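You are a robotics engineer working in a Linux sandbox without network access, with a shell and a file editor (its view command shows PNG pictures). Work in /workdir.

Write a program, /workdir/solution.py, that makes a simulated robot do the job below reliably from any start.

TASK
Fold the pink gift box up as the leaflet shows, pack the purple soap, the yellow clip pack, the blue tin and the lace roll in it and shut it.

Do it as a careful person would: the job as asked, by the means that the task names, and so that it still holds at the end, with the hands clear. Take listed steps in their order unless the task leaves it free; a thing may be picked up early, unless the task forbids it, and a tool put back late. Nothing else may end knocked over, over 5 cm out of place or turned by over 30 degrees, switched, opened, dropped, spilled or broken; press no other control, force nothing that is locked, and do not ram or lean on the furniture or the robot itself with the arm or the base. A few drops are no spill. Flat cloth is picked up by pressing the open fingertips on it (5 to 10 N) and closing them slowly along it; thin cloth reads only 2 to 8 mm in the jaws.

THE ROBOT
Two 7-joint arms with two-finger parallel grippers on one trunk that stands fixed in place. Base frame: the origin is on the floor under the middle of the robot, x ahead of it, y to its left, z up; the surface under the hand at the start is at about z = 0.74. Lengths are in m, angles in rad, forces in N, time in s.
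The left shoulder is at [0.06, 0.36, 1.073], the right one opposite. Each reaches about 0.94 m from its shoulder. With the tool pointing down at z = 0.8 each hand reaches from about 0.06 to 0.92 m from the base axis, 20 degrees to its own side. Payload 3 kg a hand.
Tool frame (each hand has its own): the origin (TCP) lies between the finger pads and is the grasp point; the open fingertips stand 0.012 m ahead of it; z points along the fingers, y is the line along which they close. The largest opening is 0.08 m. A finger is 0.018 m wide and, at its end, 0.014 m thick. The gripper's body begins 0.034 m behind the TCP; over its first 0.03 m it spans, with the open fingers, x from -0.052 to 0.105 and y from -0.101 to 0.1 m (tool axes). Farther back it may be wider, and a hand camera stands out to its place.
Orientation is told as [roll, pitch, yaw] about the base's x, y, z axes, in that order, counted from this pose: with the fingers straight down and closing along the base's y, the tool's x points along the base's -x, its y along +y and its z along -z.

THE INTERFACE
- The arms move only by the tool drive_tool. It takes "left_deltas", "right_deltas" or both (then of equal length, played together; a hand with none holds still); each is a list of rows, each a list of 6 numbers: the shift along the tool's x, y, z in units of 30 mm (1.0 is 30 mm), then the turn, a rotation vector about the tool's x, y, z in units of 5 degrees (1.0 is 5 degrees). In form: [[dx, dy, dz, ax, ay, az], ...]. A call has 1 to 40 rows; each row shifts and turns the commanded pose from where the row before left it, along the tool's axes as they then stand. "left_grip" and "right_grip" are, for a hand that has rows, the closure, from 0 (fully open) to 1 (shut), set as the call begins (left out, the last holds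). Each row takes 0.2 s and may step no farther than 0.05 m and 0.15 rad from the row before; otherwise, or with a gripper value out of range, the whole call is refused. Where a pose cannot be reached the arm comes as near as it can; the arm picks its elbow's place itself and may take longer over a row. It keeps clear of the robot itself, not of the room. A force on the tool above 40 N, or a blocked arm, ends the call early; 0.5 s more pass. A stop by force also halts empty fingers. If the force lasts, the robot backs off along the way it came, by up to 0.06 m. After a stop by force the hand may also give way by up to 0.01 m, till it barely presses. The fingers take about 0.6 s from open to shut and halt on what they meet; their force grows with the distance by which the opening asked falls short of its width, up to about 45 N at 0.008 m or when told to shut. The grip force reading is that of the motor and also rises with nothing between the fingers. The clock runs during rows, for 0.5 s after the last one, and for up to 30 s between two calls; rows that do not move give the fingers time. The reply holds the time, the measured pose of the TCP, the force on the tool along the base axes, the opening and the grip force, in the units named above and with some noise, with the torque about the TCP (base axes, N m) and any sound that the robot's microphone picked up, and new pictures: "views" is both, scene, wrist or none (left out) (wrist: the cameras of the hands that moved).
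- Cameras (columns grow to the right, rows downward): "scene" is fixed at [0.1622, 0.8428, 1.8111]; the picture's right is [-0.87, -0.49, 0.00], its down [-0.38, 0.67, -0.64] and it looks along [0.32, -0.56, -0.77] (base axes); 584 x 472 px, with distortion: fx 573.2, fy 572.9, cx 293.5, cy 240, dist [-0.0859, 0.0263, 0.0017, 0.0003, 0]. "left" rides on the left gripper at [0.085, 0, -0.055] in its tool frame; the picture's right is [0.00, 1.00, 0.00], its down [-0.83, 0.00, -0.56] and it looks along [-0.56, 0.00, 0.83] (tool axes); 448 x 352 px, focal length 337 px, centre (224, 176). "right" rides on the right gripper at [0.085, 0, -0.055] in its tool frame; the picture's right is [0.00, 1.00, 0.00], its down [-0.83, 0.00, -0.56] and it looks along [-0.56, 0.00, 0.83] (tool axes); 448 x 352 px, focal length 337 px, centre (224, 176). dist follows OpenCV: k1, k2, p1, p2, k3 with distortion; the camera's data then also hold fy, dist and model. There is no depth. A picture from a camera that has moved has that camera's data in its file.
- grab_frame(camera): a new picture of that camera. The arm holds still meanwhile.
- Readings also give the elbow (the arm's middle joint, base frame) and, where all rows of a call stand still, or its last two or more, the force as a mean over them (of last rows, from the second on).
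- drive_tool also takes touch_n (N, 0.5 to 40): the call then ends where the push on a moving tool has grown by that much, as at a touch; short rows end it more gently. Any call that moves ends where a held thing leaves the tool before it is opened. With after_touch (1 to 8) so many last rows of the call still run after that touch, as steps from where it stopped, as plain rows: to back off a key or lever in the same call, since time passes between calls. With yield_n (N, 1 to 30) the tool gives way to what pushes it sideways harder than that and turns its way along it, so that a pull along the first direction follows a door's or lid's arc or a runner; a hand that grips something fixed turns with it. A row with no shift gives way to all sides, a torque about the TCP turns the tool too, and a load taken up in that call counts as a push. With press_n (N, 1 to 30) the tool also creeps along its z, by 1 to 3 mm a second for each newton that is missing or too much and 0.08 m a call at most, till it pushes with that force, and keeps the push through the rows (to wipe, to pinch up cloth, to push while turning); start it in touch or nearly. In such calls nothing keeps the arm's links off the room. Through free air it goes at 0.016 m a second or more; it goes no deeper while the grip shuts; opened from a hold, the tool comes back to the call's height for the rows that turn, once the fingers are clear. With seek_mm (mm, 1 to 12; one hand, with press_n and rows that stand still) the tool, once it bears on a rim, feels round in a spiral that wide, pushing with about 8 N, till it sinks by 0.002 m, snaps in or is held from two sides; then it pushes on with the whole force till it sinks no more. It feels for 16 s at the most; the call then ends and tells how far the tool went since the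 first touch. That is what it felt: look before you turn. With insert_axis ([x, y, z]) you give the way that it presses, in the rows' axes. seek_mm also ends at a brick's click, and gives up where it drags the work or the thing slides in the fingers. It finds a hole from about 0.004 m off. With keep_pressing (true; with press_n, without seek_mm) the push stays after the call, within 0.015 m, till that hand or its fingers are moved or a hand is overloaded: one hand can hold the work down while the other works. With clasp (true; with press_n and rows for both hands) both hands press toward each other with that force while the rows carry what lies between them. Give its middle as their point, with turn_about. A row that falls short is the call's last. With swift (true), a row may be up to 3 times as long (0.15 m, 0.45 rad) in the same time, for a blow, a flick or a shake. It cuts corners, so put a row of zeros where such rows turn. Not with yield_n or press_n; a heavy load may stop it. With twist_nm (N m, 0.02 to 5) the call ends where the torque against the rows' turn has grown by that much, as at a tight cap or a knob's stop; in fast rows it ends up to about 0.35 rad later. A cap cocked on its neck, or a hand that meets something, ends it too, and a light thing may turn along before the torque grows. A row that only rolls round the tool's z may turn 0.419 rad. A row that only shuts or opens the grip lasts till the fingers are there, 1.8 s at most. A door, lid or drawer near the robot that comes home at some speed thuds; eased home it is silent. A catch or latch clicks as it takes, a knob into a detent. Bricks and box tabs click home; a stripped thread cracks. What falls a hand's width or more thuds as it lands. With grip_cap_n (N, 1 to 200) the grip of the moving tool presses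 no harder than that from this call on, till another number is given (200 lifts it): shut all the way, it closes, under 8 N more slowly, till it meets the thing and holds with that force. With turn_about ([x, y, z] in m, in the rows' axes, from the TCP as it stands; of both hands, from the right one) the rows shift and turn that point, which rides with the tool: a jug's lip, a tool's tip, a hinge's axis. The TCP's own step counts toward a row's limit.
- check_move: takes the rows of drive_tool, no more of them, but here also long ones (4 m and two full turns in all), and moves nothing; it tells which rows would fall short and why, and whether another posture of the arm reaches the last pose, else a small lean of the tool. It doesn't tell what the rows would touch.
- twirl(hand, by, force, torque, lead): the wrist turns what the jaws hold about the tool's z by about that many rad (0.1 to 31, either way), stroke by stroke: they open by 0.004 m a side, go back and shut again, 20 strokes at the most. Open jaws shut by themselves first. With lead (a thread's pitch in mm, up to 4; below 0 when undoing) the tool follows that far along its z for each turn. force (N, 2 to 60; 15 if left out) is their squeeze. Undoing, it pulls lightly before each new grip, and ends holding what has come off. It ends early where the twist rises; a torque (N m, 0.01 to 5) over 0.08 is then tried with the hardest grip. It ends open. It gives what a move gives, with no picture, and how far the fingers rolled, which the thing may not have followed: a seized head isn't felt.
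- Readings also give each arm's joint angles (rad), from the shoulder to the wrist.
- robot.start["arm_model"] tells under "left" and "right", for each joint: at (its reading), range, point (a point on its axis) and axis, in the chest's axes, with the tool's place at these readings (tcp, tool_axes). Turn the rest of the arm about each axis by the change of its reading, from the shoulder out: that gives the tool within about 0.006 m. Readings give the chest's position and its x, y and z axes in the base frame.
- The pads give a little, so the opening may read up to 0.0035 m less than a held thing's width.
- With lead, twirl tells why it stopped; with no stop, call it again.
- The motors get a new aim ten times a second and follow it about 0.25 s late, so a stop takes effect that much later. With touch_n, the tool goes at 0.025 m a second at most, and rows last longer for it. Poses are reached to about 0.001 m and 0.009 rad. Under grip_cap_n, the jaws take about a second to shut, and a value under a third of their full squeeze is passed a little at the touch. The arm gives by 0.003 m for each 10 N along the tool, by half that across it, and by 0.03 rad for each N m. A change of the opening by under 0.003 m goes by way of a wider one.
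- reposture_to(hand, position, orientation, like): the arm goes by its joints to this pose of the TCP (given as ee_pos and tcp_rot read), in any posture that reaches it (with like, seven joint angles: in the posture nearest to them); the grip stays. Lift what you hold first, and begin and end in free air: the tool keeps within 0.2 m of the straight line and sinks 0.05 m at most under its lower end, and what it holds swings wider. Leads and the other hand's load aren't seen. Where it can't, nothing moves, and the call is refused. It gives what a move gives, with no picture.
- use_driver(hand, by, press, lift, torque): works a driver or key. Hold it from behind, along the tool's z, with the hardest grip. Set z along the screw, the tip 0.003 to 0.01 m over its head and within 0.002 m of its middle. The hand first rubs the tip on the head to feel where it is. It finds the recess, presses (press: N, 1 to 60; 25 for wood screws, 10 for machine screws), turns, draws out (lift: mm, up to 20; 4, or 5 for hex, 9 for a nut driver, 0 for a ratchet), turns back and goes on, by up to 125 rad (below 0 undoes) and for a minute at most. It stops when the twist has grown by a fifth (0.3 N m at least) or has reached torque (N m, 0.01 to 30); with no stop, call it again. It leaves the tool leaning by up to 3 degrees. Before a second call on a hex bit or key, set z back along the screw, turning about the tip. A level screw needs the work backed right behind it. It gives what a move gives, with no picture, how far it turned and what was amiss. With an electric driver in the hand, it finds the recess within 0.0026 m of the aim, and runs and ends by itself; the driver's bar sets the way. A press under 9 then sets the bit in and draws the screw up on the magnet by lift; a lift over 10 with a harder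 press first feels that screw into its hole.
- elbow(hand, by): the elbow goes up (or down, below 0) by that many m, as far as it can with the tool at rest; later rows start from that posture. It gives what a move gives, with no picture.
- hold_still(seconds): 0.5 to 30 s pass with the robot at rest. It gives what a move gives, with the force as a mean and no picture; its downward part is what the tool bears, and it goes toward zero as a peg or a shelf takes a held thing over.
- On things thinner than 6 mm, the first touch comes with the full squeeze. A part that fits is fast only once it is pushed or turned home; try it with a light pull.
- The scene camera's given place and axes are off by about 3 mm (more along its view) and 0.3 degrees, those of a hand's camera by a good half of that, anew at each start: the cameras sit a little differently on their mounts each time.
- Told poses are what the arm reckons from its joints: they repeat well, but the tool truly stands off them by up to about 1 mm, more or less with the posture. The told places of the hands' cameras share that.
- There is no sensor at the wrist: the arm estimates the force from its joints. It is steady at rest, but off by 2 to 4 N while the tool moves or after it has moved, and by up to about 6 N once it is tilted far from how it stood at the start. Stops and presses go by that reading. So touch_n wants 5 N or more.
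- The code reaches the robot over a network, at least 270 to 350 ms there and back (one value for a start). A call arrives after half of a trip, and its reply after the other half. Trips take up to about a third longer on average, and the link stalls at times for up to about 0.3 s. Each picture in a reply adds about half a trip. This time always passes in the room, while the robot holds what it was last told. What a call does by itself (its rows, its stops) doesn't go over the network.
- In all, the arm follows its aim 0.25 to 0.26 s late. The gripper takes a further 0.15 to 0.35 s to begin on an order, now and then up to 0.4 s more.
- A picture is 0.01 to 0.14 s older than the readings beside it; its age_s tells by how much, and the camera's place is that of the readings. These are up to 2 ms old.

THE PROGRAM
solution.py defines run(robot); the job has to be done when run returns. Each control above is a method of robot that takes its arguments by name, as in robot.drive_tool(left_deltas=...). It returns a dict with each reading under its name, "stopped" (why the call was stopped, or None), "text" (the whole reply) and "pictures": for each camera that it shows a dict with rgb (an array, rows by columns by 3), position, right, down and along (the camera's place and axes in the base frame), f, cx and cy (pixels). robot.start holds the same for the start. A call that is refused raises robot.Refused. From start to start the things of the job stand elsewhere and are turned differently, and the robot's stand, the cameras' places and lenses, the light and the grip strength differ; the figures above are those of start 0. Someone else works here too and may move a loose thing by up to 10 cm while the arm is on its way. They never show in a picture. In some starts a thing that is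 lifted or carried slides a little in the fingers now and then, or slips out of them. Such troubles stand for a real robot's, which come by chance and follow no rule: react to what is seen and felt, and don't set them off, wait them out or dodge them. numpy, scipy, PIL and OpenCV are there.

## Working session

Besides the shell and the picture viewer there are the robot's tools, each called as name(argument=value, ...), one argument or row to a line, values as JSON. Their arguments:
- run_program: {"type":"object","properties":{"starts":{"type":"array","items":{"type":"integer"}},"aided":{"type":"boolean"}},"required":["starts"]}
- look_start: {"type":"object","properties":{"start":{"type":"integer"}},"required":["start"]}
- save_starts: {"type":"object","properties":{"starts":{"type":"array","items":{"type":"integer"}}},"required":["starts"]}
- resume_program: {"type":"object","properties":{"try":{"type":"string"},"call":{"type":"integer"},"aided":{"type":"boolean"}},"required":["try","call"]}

Start 0 reads:
time: 0.0
left_ee_pos: [0.5035, 0.1561, 1.0546]
left_tcp_rot: [0.0, 0.0, 0.0]
left_wrist_force: [0.0, 0.0, 0.0]
left_ft_torque: [0.0, 0.0, 0.0]
left_opening: 0.0799
left_grasp_force: 0.0
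left_joint angles: [0.332, -0.159, 0.098, 2.295, 0.017, 1.005, 0.419]
left_elbow: [0.0872, 0.342, 1.3981]
right_ee_pos: [0.6223, -0.2358, 1.0406]
right_tcp_rot: [0.0, 0.0, 0.0]
right_wrist_force: [0.0, 0.0, 0.0]
right_ft_torque: [0.0, 0.0, 0.0]
right_opening: 0.0799
right_grasp_force: 0.1
right_joint angles: [0.138, 0.112, 0.082, 2.009, -0.01, 1.021, 0.225]
right_elbow: [0.1751, -0.3371, 1.378]
chest position: [-0.0, -0.0, 1.073]
chest axes: [[1.0, 0.0004, 0.0], [-0.0004, 1.0, 0.0], [0.0, 0.0, 1.0]]
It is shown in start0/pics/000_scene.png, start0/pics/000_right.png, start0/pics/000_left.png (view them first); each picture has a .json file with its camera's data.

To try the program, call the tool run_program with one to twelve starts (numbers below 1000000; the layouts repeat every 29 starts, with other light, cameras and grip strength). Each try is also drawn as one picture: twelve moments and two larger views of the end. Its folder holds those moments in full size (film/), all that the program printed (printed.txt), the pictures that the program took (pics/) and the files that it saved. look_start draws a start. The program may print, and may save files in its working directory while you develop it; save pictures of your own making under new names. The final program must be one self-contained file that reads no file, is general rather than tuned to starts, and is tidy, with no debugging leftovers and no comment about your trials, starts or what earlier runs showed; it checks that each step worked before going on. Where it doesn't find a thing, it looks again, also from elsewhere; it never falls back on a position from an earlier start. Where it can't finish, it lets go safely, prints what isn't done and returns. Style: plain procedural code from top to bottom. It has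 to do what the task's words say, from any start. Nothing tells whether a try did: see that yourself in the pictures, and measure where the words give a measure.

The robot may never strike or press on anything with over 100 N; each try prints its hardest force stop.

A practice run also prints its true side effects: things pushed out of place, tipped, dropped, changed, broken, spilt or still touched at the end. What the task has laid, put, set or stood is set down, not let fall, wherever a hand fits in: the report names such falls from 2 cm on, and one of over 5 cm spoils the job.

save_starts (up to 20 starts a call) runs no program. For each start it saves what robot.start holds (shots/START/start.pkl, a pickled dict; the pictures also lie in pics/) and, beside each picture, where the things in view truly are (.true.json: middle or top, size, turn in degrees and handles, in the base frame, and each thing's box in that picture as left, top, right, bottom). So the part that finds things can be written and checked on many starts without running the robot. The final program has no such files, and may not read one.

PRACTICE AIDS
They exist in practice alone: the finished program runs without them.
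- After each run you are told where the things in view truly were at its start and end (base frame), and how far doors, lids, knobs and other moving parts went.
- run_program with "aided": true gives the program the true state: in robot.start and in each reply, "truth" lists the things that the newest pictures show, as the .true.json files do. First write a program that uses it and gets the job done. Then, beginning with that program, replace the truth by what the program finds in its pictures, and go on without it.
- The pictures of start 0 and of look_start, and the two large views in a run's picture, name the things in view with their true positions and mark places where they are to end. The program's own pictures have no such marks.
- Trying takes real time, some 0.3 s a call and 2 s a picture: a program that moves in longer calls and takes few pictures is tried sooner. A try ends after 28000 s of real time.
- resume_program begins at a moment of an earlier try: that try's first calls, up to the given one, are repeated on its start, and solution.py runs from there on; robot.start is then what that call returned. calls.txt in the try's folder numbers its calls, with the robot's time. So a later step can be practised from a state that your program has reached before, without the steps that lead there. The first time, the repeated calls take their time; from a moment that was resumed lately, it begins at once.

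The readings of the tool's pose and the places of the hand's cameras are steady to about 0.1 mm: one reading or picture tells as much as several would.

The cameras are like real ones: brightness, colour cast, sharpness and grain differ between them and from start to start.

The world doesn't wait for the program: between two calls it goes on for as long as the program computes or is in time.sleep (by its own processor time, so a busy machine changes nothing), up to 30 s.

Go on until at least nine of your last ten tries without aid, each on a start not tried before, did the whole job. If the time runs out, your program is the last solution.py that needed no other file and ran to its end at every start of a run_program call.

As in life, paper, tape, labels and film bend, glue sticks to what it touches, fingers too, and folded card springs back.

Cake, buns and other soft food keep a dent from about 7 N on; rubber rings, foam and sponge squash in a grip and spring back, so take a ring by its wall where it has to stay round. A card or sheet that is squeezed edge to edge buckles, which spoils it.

```bash
cd /workdir; ls -laR . | head -50; cat start0/pics/*.json; nproc; free -g; python3 -c "import numpy, scipy, cv2, PIL; print(numpy.__version__, scipy.__version__, cv2.__version__, PIL.__version__)"
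```

```text
.:
total 16
drwxr-xr-x  4 agent agent 4096 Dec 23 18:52 .
drwxr-xr-x 22 root  root  4096 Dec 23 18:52 ..
drwxr-xr-x  2 agent agent 4096 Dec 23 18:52 pics
drwxr-xr-x  3 agent agent 4096 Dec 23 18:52 start0

./pics:
total 8
drwxr-xr-x 2 agent agent 4096 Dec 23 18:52 .
drwxr-xr-x 4 agent agent 4096 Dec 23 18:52 ..

./start0:
total 12
drwxr-xr-x 3 agent agent 4096 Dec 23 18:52 .
drwxr-xr-x 4 agent agent 4096 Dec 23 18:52 ..
drwxr-xr-x 2 agent agent 4096 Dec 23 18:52 pics

./start0/pics:
total 784
drwxr-xr-x 2 agent agent   4096 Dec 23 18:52 .
drwxr-xr-x 3 agent agent   4096 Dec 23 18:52 ..
-rw-r--r-- 1 agent agent    193 Jan  1  1970 000_left.json
-rw-r--r-- 1 agent agent 221719 Jan  1  1970 000_left.png
-rw-r--r-- 1 agent agent    193 Jan  1  1970 000_right.json
-rw-r--r-- 1 agent agent 191295 Jan  1  1970 000_right.png
-rw-r--r-- 1 agent agent    274 Jan  1  1970 000_scene.json
-rw-r--r-- 1 agent agent 363125 Jan  1  1970 000_scene.png
{"position": [0.4174, 0.1557, 1.11], "right": [-0.0015, 1.0, 0.0003], "down": [0.8267, 0.0011, 0.5626], "along": [0.5626, 0.0011, -0.8267], "f": 337.3, "cx": 224.0, "cy": 176.0, "age_s": 0.038}{"position": [0.5371, -0.236, 1.0957], "right": [-0.0006, 1.0, -0.0], "down": [0.8266, 0.0004, 0.5628], "along": [0.5628, 0.0004, -0.8266], "f": 337.3, "cx": 224.0, "cy": 176.0, "age_s": 0.037}{"position": [0.1622, 0.8428, 1.8111], "right": [-0.8703, -0.4926, 0.0], "down": [-0.3771, 0.6661, -0.6435], "along": [0.317, -0.56, -0.7654], "f": 573.2, "cx": 293.5, "cy": 240.0, "fy": 572.9, "dist": [-0.0859, 0.0263, 0.0017, 0.0003, 0], "model": "radial", "age_s": 0.093}2
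               total        used        free      shared  buff/cache   available
Mem:               3           0           3           0           0           3
Swap:              0           0           0
2.3.5 1.16.1 4.12.0 12.3.0
```

View /workdir/start0/pics/000_scene.png

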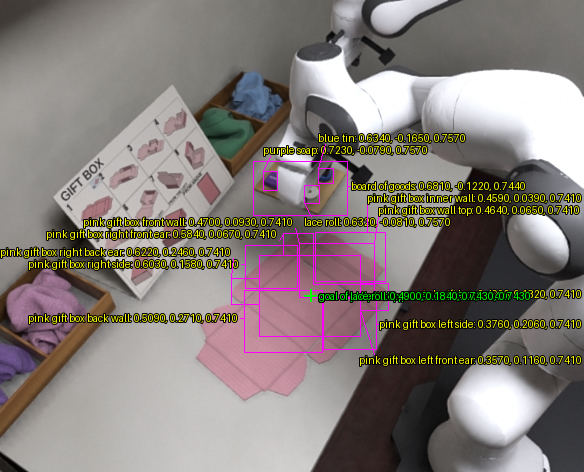

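View /workdir/start0/pics/000_right.png

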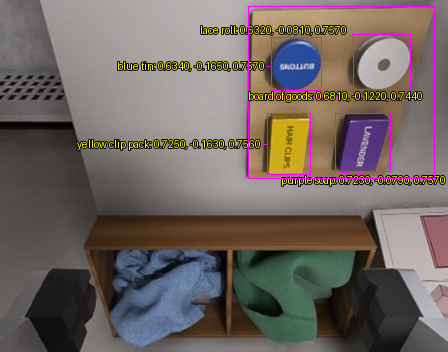

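View /workdir/start0/pics/000_left.png

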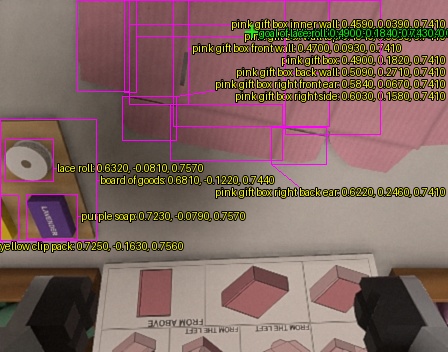

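save_starts(
  starts=[0,1,2,3,4,5,6,7,8,9,10,11,12,13,14,15,16,17,18,19],
)

```text
shots/0: start.pkl, pics/000_scene.true.json, pics/000_right.true.json, pics/000_left.true.json
shots/1: start.pkl, pics/000_scene.true.json, pics/000_right.true.json, pics/000_left.true.json
shots/2: start.pkl, pics/000_scene.true.json, pics/000_right.true.json, pics/000_left.true.json
shots/3: start.pkl, pics/000_scene.true.json, pics/000_right.true.json, pics/000_left.true.json
shots/4: start.pkl, pics/000_scene.true.json, pics/000_right.true.json, pics/000_left.true.json
shots/5: start.pkl, pics/000_scene.true.json, pics/000_right.true.json, pics/000_left.true.json
shots/6: start.pkl, pics/000_scene.true.json, pics/000_right.true.json, pics/000_left.true.json
shots/7: start.pkl, pics/000_scene.true.json, pics/000_right.true.json, pics/000_left.true.json
shots/8: start.pkl, pics/000_scene.true.json, pics/000_right.true.json, pics/000_left.true.json
shots/9: start.pkl, pics/000_scene.true.json, pics/000_right.true.json, pics/000_left.true.json
shots/10: start.pkl, pics/000_scene.true.json, pics/000_right.true.json, pics/000_left.true.json
shots/11: start.pkl, pics/000_scene.true.json, pics/000_right.true.json, pics/000_left.true.json
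shots/12: start.pkl, pics/000_scene.true.json, pics/000_right.true.json, pics/000_left.true.json
shots/13: start.pkl, pics/000_scene.true.json, pics/000_right.true.json, pics/000_left.true.json
shots/14: start.pkl, pics/000_scene.true.json, pics/000_right.true.json, pics/000_left.true.json
shots/15: start.pkl, pics/000_scene.true.json, pics/000_right.true.json, pics/000_left.true.json
shots/16: start.pkl, pics/000_scene.true.json, pics/000_right.true.json, pics/000_left.true.json
shots/17: start.pkl, pics/000_scene.true.json, pics/000_right.true.json, pics/000_left.true.json
shots/18: start.pkl, pics/000_scene.true.json, pics/000_right.true.json, pics/000_left.true.json
shots/19: start.pkl, pics/000_scene.true.json, pics/000_right.true.json, pics/000_left.true.json
```

look_start(
  start=1,
)

```text
time: 0.0
left_ee_pos: [0.5552, 0.1399, 1.0153]
left_tcp_rot: [0.002, 0.0, -0.003]
left_wrist_force: [0.0, 0.0, 0.0]
left_ft_torque: [0.0, 0.0, 0.0]
left_opening: 0.0799
left_grasp_force: 0.1
left_joint angles: [0.323, 0.045, 0.096, 2.164, -0.007, 0.932, 0.421]
left_elbow: [0.149, 0.322, 1.3849]
right_ee_pos: [0.6001, -0.3478, 0.9748]
right_tcp_rot: [0.0, 0.0, 0.0]
right_wrist_force: [0.0, 0.0, 0.0]
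right_ft_torque: [0.0, 0.0, 0.0]
right_opening: 0.0799
right_grasp_force: 0.1
right_joint angles: [0.026, 0.098, -0.005, 2.213, 0.0, 0.833, 0.021]
right_elbow: [0.173, -0.357, 1.3791]
chest position: [-0.0001, -0.0002, 1.073]
chest axes: [[1.0, 0.0004, 0.0], [-0.0004, 1.0, 0.0], [0.0, 0.0, 1.0]]
pictures: runs/002_start1/pics/000_scene.png, runs/002_start1/pics/000_right.png, runs/002_start1/pics/000_left.png
```

```bash
cd /workdir; ls shots/0 shots/0/pics; python3 -c "
import json
for n in ['scene','left','right']:
    d=json.load(open(f'shots/0/pics/000_{n}.true.json'))
    print(n)
    if isinstance(d,list):
        for x in d: print(x)
    else: print(json.dumps(d))
import pickle
s=pickle.load(open('shots/0/start.pkl','rb'))
for k,v in s.items():
    if k!='pictures': print(k,v)
"
```

```text
shots/0:
pics
start.pkl

shots/0/pics:
000_left.json
000_left.png
000_left.true.json
000_right.json
000_right.png
000_right.true.json
000_scene.json
000_scene.png
000_scene.true.json
scene
{"time_s": 0.0, "things": [{"name": "pink gift box", "centre": [0.49, 0.182, 0.741], "size": [0.183, 0.133, 0.003], "yaw": -12.0, "tilt": 0, "foot_top_z": [0.74, 0.743], "box": [259, 255, 360, 336]}, {"name": "purple soap", "centre": [0.723, -0.079, 0.757], "size": [0.044, 0.066, 0.018], "yaw": -89.0, "tilt": 0, "foot_top_z": [0.748, 0.766], "box": [263, 171, 277, 190]}, {"name": "pink gift box inside", "top": [0.49, 0.184, 0.743], "size": [0.156, 0.096], "yaw": -12.0}, {"name": "yellow clip pack", "centre": [0.725, -0.163, 0.756], "size": [0.04, 0.07, 0.017], "yaw": -89.0, "tilt": 0, "foot_top_z": [0.748, 0.765]}, {"name": "blue tin", "centre": [0.634, -0.165, 0.757], "size": [0.048, 0.048, 0.018], "yaw": -89.0, "tilt": 0, "foot_top_z": [0.748, 0.766], "box": [318, 168, 333, 183]}, {"name":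 "lace roll", "centre": [0.632, -0.081, 0.757], "size": [0.048, 0.048, 0.018], "yaw": -89.0, "tilt": 0, "foot_top_z": [0.748, 0.766], "box": [304, 185, 319, 203]}, {"name": "pink gift box front wall", "centre": [0.47, 0.093, 0.741], "moves": "turns", "axis": [-0.98, 0.21, 0.0], "pivot": [0.476, 0.117, 0.741], "now": -0.0, "shut_open": [90.0, 0.0], "box": [299, 243, 374, 297]}, {"name": "board of goods", "centre": [0.681, -0.122, 0.744], "size": [0.17, 0.19, 0.008], "yaw": -89.0, "tilt": 0, "foot_top_z": [0.74, 0.748], "box": [253, 161, 347, 215]}, {"name": "pink gift box wall top", "centre": [0.464, 0.065, 0.741], "moves": "turns", "axis": [-0.98, 0.21, 0.0], "pivot": [0.465, 0.069, 0.741], "now": -0.0, "shut_open": [90.0, 0.0], "box": [313, 243, 374, 284]}, {"name": "pink gift box right side", "centre": [0.603, 0.158, 0.741], "moves": "turns", "axis": [-0.21, -0.98, 0.0], "pivot": [0.579, 0.163, 0.741], "now": 0.0, "shut_open": [90.0, 0.0], "box": [245, 245, 297, 288]}, {"name": "pink gift box back wall", "centre": [0.509, 0.271, 0.741], "moves": "turns", "axis": [0.98, -0.21, 0.0], "pivot": [0.504, 0.247, 0.741], "now": -0.0, "shut_open": [90.0, 0.0], "box": [244, 290, 322, 352]}, {"name": "pink gift box right front ear", "centre": [0.584, 0.067, 0.741], "handles": [[0.575, 0.046, 0.741]], "moves": "turns", "axis": [-0.98, 0.21, 0.0], "pivot": [0.59, 0.096, 0.741], "now": -0.0, "shut_open": [90.0, 0.0], "box": [283, 233, 313, 255]}, {"name": "pink gift box inner wall", "centre": [0.459, 0.039, 0.741], "handles": [[0.455, 0.023, 0.741]], "moves": "turns", "axis": [-0.98, 0.21, 0.0], "pivot": [0.464, 0.062, 0.741], "now": -0.0, "shut_open": [90.0, 0.0], "box": [315, 232, 385, 281]}, {"name": "pink gift box left side", "centre": [0.376, 0.206, 0.741], "moves": "turns", "axis":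 [0.21, 0.98, 0.0], "pivot": [0.4, 0.201, 0.741], "now": 0.0, "shut_open": [90.0, 0.0], "box": [323, 298, 376, 349]}, {"name": "pink gift box right back ear", "centre": [0.622, 0.246, 0.741], "handles": [[0.622, 0.268, 0.741]], "moves": "turns", "axis": [0.98, -0.21, 0.0], "pivot": [0.617, 0.219, 0.741], "now": 0.0, "shut_open": [90.0, 0.0], "box": [231, 278, 259, 304]}, {"name": "pink gift box left front ear", "centre": [0.357, 0.116, 0.741], "handles": [[0.362, 0.092, 0.741]], "moves": "turns", "axis": [-0.98, 0.21, 0.0], "pivot": [0.362, 0.145, 0.741], "now": -0.0, "shut_open": [90.0, 0.0], "box": [360, 283, 388, 310]}]}
left
{"time_s": 0.0, "things": [{"name": "pink gift box", "centre": [0.49, 0.182, 0.741], "size": [0.183, 0.133, 0.003], "yaw": -12.0, "tilt": 0, "foot_top_z": [0.74, 0.743], "box": [173, 0, 329, 126]}, {"name": "purple soap", "centre": [0.723, -0.079, 0.757], "size": [0.044, 0.066, 0.018], "yaw": -89.0, "tilt": 0, "foot_top_z": [0.748, 0.766], "box": [26, 194, 77, 239]}, {"name": "pink gift box inside", "top": [0.49, 0.184, 0.743], "size": [0.156, 0.096], "yaw": -12.0}, {"name": "yellow clip pack", "centre": [0.725, -0.163, 0.756], "size": [0.04, 0.07, 0.017], "yaw": -89.0, "tilt": 0, "foot_top_z": [0.748, 0.765], "box": [0, 195, 18, 240]}, {"name": "blue tin", "centre": [0.634, -0.165, 0.757], "size": [0.048, 0.048, 0.018], "yaw": -89.0, "tilt": 0, "foot_top_z": [0.748, 0.766]}, {"name": "lace roll", "centre": [0.632, -0.081, 0.757], "size": [0.048, 0.048, 0.018], "yaw": -89.0, "tilt": 0, "foot_top_z": [0.748, 0.766], "box": [5, 139, 53, 181]}, {"name": "pink gift box front wall", "centre": [0.47, 0.093, 0.741], "moves": "turns", "axis": [-0.98, 0.21, 0.0], "pivot": [0.476, 0.117, 0.741], "now": -0.0, "shut_open": [90.0, 0.0], "box": [129, 0, 188, 104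]}, {"name": "board of goods", "centre": [0.681, -0.122, 0.744], "size": [0.17, 0.19, 0.008], "yaw": -89.0, "tilt": 0, "foot_top_z": [0.74, 0.748], "box": [0, 119, 96, 240]}, {"name": "pink gift box wall top", "centre": [0.464, 0.065, 0.741], "moves": "turns", "axis": [-0.98, 0.21, 0.0], "pivot": [0.465, 0.069, 0.741], "now": -0.0, "shut_open": [90.0, 0.0], "box": [124, 0, 136, 92]}, {"name": "pink gift box right side", "centre": [0.603, 0.158, 0.741], "moves": "turns", "axis": [-0.21, -0.98, 0.0], "pivot": [0.579, 0.163, 0.741], "now": 0.0, "shut_open": [90.0, 0.0], "box": [170, 104, 282, 160]}, {"name": "pink gift box back wall", "centre": [0.509, 0.271, 0.741], "moves": "turns", "axis": [0.98, -0.21, 0.0], "pivot": [0.504, 0.247, 0.741], "now": -0.0, "shut_open": [90.0, 0.0], "box": [285, 0, 380, 134]}, {"name": "pink gift box right front ear", "centre": [0.584, 0.067, 0.741], "handles": [[0.575, 0.046, 0.741]], "moves": "turns", "axis": [-0.98, 0.21, 0.0], "pivot": [0.59, 0.096, 0.741], "now": -0.0, "shut_open": [90.0, 0.0], "box": [122, 96, 176, 140]}, {"name": "pink gift box inner wall", "centre": [0.459, 0.039, 0.741], "handles": [[0.455, 0.023, 0.741]], "moves": "turns", "axis": [-0.98, 0.21, 0.0], "pivot": [0.464, 0.062, 0.741], "now": -0.0, "shut_open": [90.0, 0.0], "box": [77, 0, 129, 91]}, {"name": "pink gift box left side", "centre": [0.376, 0.206, 0.741], "moves": "turns", "axis": [0.21, 0.98, 0.0], "pivot": [0.4, 0.201, 0.741], "now": 0.0, "shut_open": [90.0, 0.0]}, {"name": "pink gift box right back ear", "centre": [0.622, 0.246, 0.741], "handles": [[0.622, 0.268, 0.741]], "moves": "turns", "axis": [0.98, -0.21, 0.0], "pivot": [0.617, 0.219, 0.741], "now": 0.0, "shut_open": [90.0, 0.0], "box": [271, 127, 326, 164]}, {"name": "pink gift box left front ear",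 "centre": [0.357, 0.116, 0.741], "handles": [[0.362, 0.092, 0.741]], "moves": "turns", "axis": [-0.98, 0.21, 0.0], "pivot": [0.362, 0.145, 0.741], "now": -0.0, "shut_open": [90.0, 0.0]}]}
right
{"time_s": 0.0, "things": [{"name": "pink gift box", "centre": [0.49, 0.182, 0.741], "size": [0.183, 0.133, 0.003], "yaw": -12.0, "tilt": 0, "foot_top_z": [0.74, 0.743]}, {"name": "purple soap", "centre": [0.723, -0.079, 0.757], "size": [0.044, 0.066, 0.018], "yaw": -89.0, "tilt": 0, "foot_top_z": [0.748, 0.766], "box": [335, 113, 390, 171]}, {"name": "pink gift box inside", "top": [0.49, 0.184, 0.743], "size": [0.156, 0.096], "yaw": -12.0}, {"name": "yellow clip pack", "centre": [0.725, -0.163, 0.756], "size": [0.04, 0.07, 0.017], "yaw": -89.0, "tilt": 0, "foot_top_z": [0.748, 0.765], "box": [267, 113, 310, 174]}, {"name": "blue tin", "centre": [0.634, -0.165, 0.757], "size": [0.048, 0.048, 0.018], "yaw": -89.0, "tilt": 0, "foot_top_z": [0.748, 0.766], "box": [271, 37, 321, 90]}, {"name": "lace roll", "centre": [0.632, -0.081, 0.757], "size": [0.048, 0.048, 0.018], "yaw": -89.0, "tilt": 0, "foot_top_z": [0.748, 0.766], "box": [353, 34, 410, 89]}, {"name": "pink gift box front wall", "centre": [0.47, 0.093, 0.741], "moves": "turns", "axis": [-0.98, 0.21, 0.0], "pivot": [0.476, 0.117, 0.741], "now": -0.0, "shut_open": [90.0, 0.0]}, {"name": "board of goods", "centre": [0.681, -0.122, 0.744], "size": [0.17, 0.19, 0.008], "yaw": -89.0, "tilt": 0, "foot_top_z": [0.74, 0.748], "box": [248, 6, 434, 178]}, {"name": "pink gift box wall top", "centre": [0.464, 0.065, 0.741], "moves": "turns", "axis": [-0.98, 0.21, 0.0], "pivot": [0.465, 0.069, 0.741], "now": -0.0, "shut_open": [90.0, 0.0]}, {"name": "pink gift box right side", "centre": [0.603, 0.158, 0.741], "moves": "turns", "axis": [-0.21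, -0.98, 0.0], "pivot": [0.579, 0.163, 0.741], "now": 0.0, "shut_open": [90.0, 0.0]}, {"name": "pink gift box back wall", "centre": [0.509, 0.271, 0.741], "moves": "turns", "axis": [0.98, -0.21, 0.0], "pivot": [0.504, 0.247, 0.741], "now": -0.0, "shut_open": [90.0, 0.0]}, {"name": "pink gift box right front ear", "centre": [0.584, 0.067, 0.741], "handles": [[0.575, 0.046, 0.741]], "moves": "turns", "axis": [-0.98, 0.21, 0.0], "pivot": [0.59, 0.096, 0.741], "now": -0.0, "shut_open": [90.0, 0.0]}, {"name": "pink gift box inner wall", "centre": [0.459, 0.039, 0.741], "handles": [[0.455, 0.023, 0.741]], "moves": "turns", "axis": [-0.98, 0.21, 0.0], "pivot": [0.464, 0.062, 0.741], "now": -0.0, "shut_open": [90.0, 0.0]}, {"name": "pink gift box left side", "centre": [0.376, 0.206, 0.741], "moves": "turns", "axis": [0.21, 0.98, 0.0], "pivot": [0.4, 0.201, 0.741], "now": 0.0, "shut_open": [90.0, 0.0]}, {"name": "pink gift box right back ear", "centre": [0.622, 0.246, 0.741], "handles": [[0.622, 0.268, 0.741]], "moves": "turns", "axis": [0.98, -0.21, 0.0], "pivot": [0.617, 0.219, 0.741], "now": 0.0, "shut_open": [90.0, 0.0]}, {"name": "pink gift box left front ear", "centre": [0.357, 0.116, 0.741], "handles": [[0.362, 0.092, 0.741]], "moves": "turns", "axis": [-0.98, 0.21, 0.0], "pivot": [0.362, 0.145, 0.741], "now": -0.0, "shut_open": [90.0, 0.0]}]}
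stopped None
text time: 0.0
left_ee_pos: [0.5035, 0.1561, 1.0546]
left_tcp_rot: [0.0, 0.0, 0.0]
left_wrist_force: [0.0, 0.0, 0.0]
left_ft_torque: [0.0, 0.0, 0.0]
left_opening: 0.0799
left_grasp_force: 0.0
left_joint angles: [0.332, -0.159, 0.098, 2.295, 0.017, 1.005, 0.419]
left_elbow: [0.0872, 0.342, 1.3981]
right_ee_pos: [0.6223, -0.2358, 1.0406]
right_tcp_rot: [0.0, 0.0, 0.0]
right_wrist_force: [0.0, 0.0, 0.0]
right_ft_torque: [0.0, 0.0, 0.0]
right_opening: 0.0799
right_grasp_force: 0.1
right_joint angles: [0.138, 0.112, 0.082, 2.009, -0.01, 1.021, 0.225]
right_elbow: [0.1751, -0.3371, 1.378]
chest position: [-0.0, -0.0, 1.073]
chest axes: [[1.0, 0.0004, 0.0], [-0.0004, 1.0, 0.0], [0.0, 0.0, 1.0]]
time 0.0
left_ee_pos [0.5035, 0.1561, 1.0546]
left_tcp_rot [0.0, 0.0, 0.0]
left_wrist_force [0.0, 0.0, 0.0]
left_ft_torque [0.0, 0.0, 0.0]
left_opening 0.0799
left_grasp_force 0.0
left_joint angles [0.332, -0.159, 0.098, 2.295, 0.017, 1.005, 0.419]
left_elbow [0.0872, 0.342, 1.3981]
right_ee_pos [0.6223, -0.2358, 1.0406]
right_tcp_rot [0.0, 0.0, 0.0]
right_wrist_force [0.0, 0.0, 0.0]
right_ft_torque [0.0, 0.0, 0.0]
right_opening 0.0799
right_grasp_force 0.1
right_joint angles [0.138, 0.112, 0.082, 2.009, -0.01, 1.021, 0.225]
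right_elbow [0.1751, -0.3371, 1.378]
chest position [-0.0, -0.0, 1.073]
chest axes [[1.0, 0.0004, 0.0], [-0.0004, 1.0, 0.0], [0.0, 0.0, 1.0]]
arm_model {'left': {'at': [0.33126, -0.1583, 0.09756, 2.29458, 0.01798, 1.00496, 0.41836], 'range': [[-2.86234, 2.86234], [-1.72788, 1.72788], [-2.86234, 2.86234], [0.10472, 3.03687], [-2.86234, 2.86234], [-0.57596, 3.12414], [-3.64774, 2.07694]], 'point': [[0.06, 0.36, 0.0], [0.06, 0.36, 0.0], [0.0129, 0.3762, 0.312], [0.087, 0.3422, 0.325], [0.423, 0.1914, 0.1886], [0.423, 0.1914, 0.1886], [0.5034, 0.1558, 0.0816]], 'axis': [[0.0, 0.0, -1.0], [0.3252, 0.9456, 0.0], [0.1491, -0.0513, -0.9875], [0.4145, 0.9099, 0.0153], [-0.7714, 0.3424, 0.5364], [0.4058, 0.914, 0.0002], [0.0002, -0.0003, 1.0]], 'slides': [False, False, False, False, False, False, False], 'tcp': [0.5034, 0.1558, -0.0184], 'tool_axes': [[-1.0, -0.0004, 0.0002], [-0.0004, 1.0, 0.0003], [-0.0002, 0.0003, -1.0]]}, 'right': {'at': [0.13788, 0.1117, 0.08168, 2.00922, -0.01065, 1.02084, 0.22462], 'range': [[-2.86234, 2.86234], [-1.72788, 1.72788], [-2.86234, 2.86234], [0.10472, 3.03687], [-2.86234, 2.86234], [-0.57596, 3.12414], [-3.64774, 2.07694]], 'point': [[0.06, -0.36, 0.0], [0.06, -0.36, 0.0], [0.0949, -0.3552, 0.314], [0.1749, -0.3373, 0.3049], [0.5363, -0.2556, 0.1746], [0.5363, -0.2556, 0.1746], [0.6221, -0.236, 0.0676]], 'axis': [[0.0, 0.0, 1.0], [-0.1374, 0.9905, 0.0], [0.1105, 0.0153, 0.9938], [-0.2173, 0.9761, 0.0091], [0.8312, 0.1899, -0.5225], [-0.2227, 0.9749, 0.0], [0.0001, 0.0, -1.0]], 'slides': [False, False, False, False, False, False, False], 'tcp': [0.6221, -0.236, -0.0324], 'tool_axes': [[-1.0, 0.0, -0.0001], [0.0, 1.0, 0.0], [0.0001, 0.0, -1.0]]}}
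```

View /workdir/runs/002_start1/pics/000_scene.png

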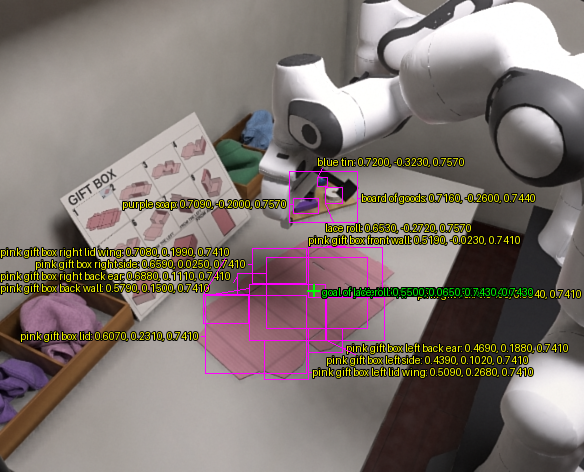

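save_starts(
  starts=[20,21,22,23,24,25,26,27,28],
)

```text
shots/20: start.pkl, pics/000_scene.true.json, pics/000_right.true.json, pics/000_left.true.json
shots/21: start.pkl, pics/000_scene.true.json, pics/000_right.true.json, pics/000_left.true.json
shots/22: start.pkl, pics/000_scene.true.json, pics/000_right.true.json, pics/000_left.true.json
shots/23: start.pkl, pics/000_scene.true.json, pics/000_right.true.json, pics/000_left.true.json
shots/24: start.pkl, pics/000_scene.true.json, pics/000_right.true.json, pics/000_left.true.json
shots/25: start.pkl, pics/000_scene.true.json, pics/000_right.true.json, pics/000_left.true.json
shots/26: start.pkl, pics/000_scene.true.json, pics/000_right.true.json, pics/000_left.true.json
shots/27: start.pkl, pics/000_scene.true.json, pics/000_right.true.json, pics/000_left.true.json
shots/28: start.pkl, pics/000_scene.true.json, pics/000_right.true.json, pics/000_left.true.json
```

```bash
cd /workdir; mkdir -p tmp; cat > tmp/mont.py <<'E'
import cv2, numpy as np, json
ims=[cv2.imread(f'shots/{i}/pics/000_scene.png') for i in range(12)]
for i,im in enumerate(ims): cv2.putText(im,str(i),(10,30),0,1,(0,255,255),2)
M=np.vstack([np.hstack(ims[r*3:r*3+3]) for r in range(4)])
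cv2.imwrite('tmp/m0.png',M)
im=cv2.imread('shots/1/pics/000_scene.png')
cv2.imwrite('tmp/z.png',cv2.resize(im[100:400,40:420],None,fx=4,fy=4,interpolation=cv2.INTER_CUBIC))
for i in range(29):
    T={}
    for n in ['scene','left','right']:
        for t in json.load(open(f'shots/{i}/pics/000_{n}.true.json'))['things']: T[t['name']]=t
    print(i,[(k.replace('pink gift ',''),T[k]['centre'][:2],T[k].get('yaw'),T[k]['size']) for k in ['pink gift box','board of goods'] if k in T], len(T))
E
python3 tmp/mont.py
```

```text
0 [('box', [0.49, 0.182], -12.0, [0.183, 0.133, 0.003]), ('board of goods', [0.681, -0.122], -89.0, [0.17, 0.19, 0.008])] 16
1 [('box', [0.549, 0.064], -19.0, [0.183, 0.133, 0.003]), ('board of goods', [0.716, -0.26], -38.0, [0.17, 0.19, 0.008])] 16
2 [('box', [0.531, 0.086], -102.0, [0.183, 0.133, 0.003]), ('board of goods', [0.682, -0.226], 89.0, [0.17, 0.19, 0.008])] 16
3 [('box', [0.552, 0.088], 32.0, [0.183, 0.133, 0.003]), ('board of goods', [0.555, -0.315], -176.0, [0.17, 0.19, 0.008])] 16
4 [('box', [0.569, 0.196], 85.0, [0.183, 0.133, 0.003])] 16
5 [('box', [0.618, 0.111], -26.0, [0.183, 0.133, 0.003])] 16
6 [('box', [0.417, 0.019], -61.0, [0.183, 0.133, 0.003]), ('board of goods', [0.433, -0.288], -53.0, [0.17, 0.19, 0.008])] 16
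7 [('box', [0.581, 0.207], 1.0, [0.183, 0.133, 0.003]), ('board of goods', [0.617, -0.103], 61.0, [0.17, 0.19, 0.008])] 16
8 [('box', [0.422, 0.19], -63.0, [0.183, 0.133, 0.003]), ('board of goods', [0.5, -0.099], 125.0, [0.17, 0.19, 0.008])] 16
9 [('box', [0.546, 0.177], 119.0, [0.183, 0.133, 0.003])] 16
10 [('box', [0.468, 0.231], -75.0, [0.183, 0.133, 0.003]), ('board of goods', [0.507, -0.199], -132.0, [0.17, 0.19, 0.008])] 16
11 [('box', [0.506, 0.131], -24.0, [0.183, 0.133, 0.003]), ('board of goods', [0.414, -0.248], 88.0, [0.17, 0.19, 0.008])] 16
12 [('box', [0.436, 0.156], -88.0, [0.183, 0.133, 0.003]), ('board of goods', [0.61, -0.127], 55.0, [0.17, 0.19, 0.008])] 16
13 [('box', [0.5, 0.16], -20.0, [0.183, 0.133, 0.003]), ('board of goods', [0.597, -0.18], 14.0, [0.17, 0.19, 0.008])] 16
14 [('box', [0.483, 0.289], 13.0, [0.183, 0.133, 0.003])] 16
15 [('box', [0.602, 0.225], -49.0, [0.183, 0.133, 0.003]), ('board of goods', [0.623, -0.054], -61.0, [0.17, 0.19, 0.008])] 16
16 [('box', [0.454, 0.184], 162.0, [0.183, 0.133, 0.003]), ('board of goods', [0.568, -0.204], -87.0, [0.17, 0.19, 0.008])] 16
17 [('box', [0.631, 0.223], 13.0, [0.183, 0.133, 0.003]), ('board of goods', [0.558, -0.2], 45.0, [0.17, 0.19, 0.008])] 16
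18 [('box', [0.616, 0.093], 82.0, [0.183, 0.133, 0.003])] 16
19 [('box', [0.415, 0.099], -78.0, [0.183, 0.133, 0.003])] 16
20 [('box', [0.507, 0.323], 51.0, [0.183, 0.133, 0.003]), ('board of goods', [0.468, -0.152], -161.0, [0.17, 0.19, 0.008])] 16
21 [('box', [0.608, 0.079], 28.0, [0.183, 0.133, 0.003]), ('board of goods', [0.51, -0.261], 102.0, [0.17, 0.19, 0.008])] 16
22 [('box', [0.644, 0.156], -30.0, [0.183, 0.133, 0.003]), ('board of goods', [0.603, -0.193], 173.0, [0.17, 0.19, 0.008])] 16
23 [('box', [0.647, 0.082], 82.0, [0.183, 0.133, 0.003]), ('board of goods', [0.527, -0.256], -99.0, [0.17, 0.19, 0.008])] 16
24 [('box', [0.532, 0.219], 179.0, [0.183, 0.133, 0.003])] 16
25 [('box', [0.451, 0.18], -32.0, [0.183, 0.133, 0.003]), ('board of goods', [0.501, -0.134], -46.0, [0.17, 0.19, 0.008])] 16
26 [('box', [0.519, 0.229], -6.0, [0.183, 0.133, 0.003]), ('board of goods', [0.496, -0.141], -121.0, [0.17, 0.19, 0.008])] 16
27 [('box', [0.516, 0.239], -86.0, [0.183, 0.133, 0.003]), ('board of goods', [0.524, -0.113], 15.0, [0.17, 0.19, 0.008])] 16
28 [('box', [0.472, 0.167], -99.0, [0.183, 0.133, 0.003])] 16
```

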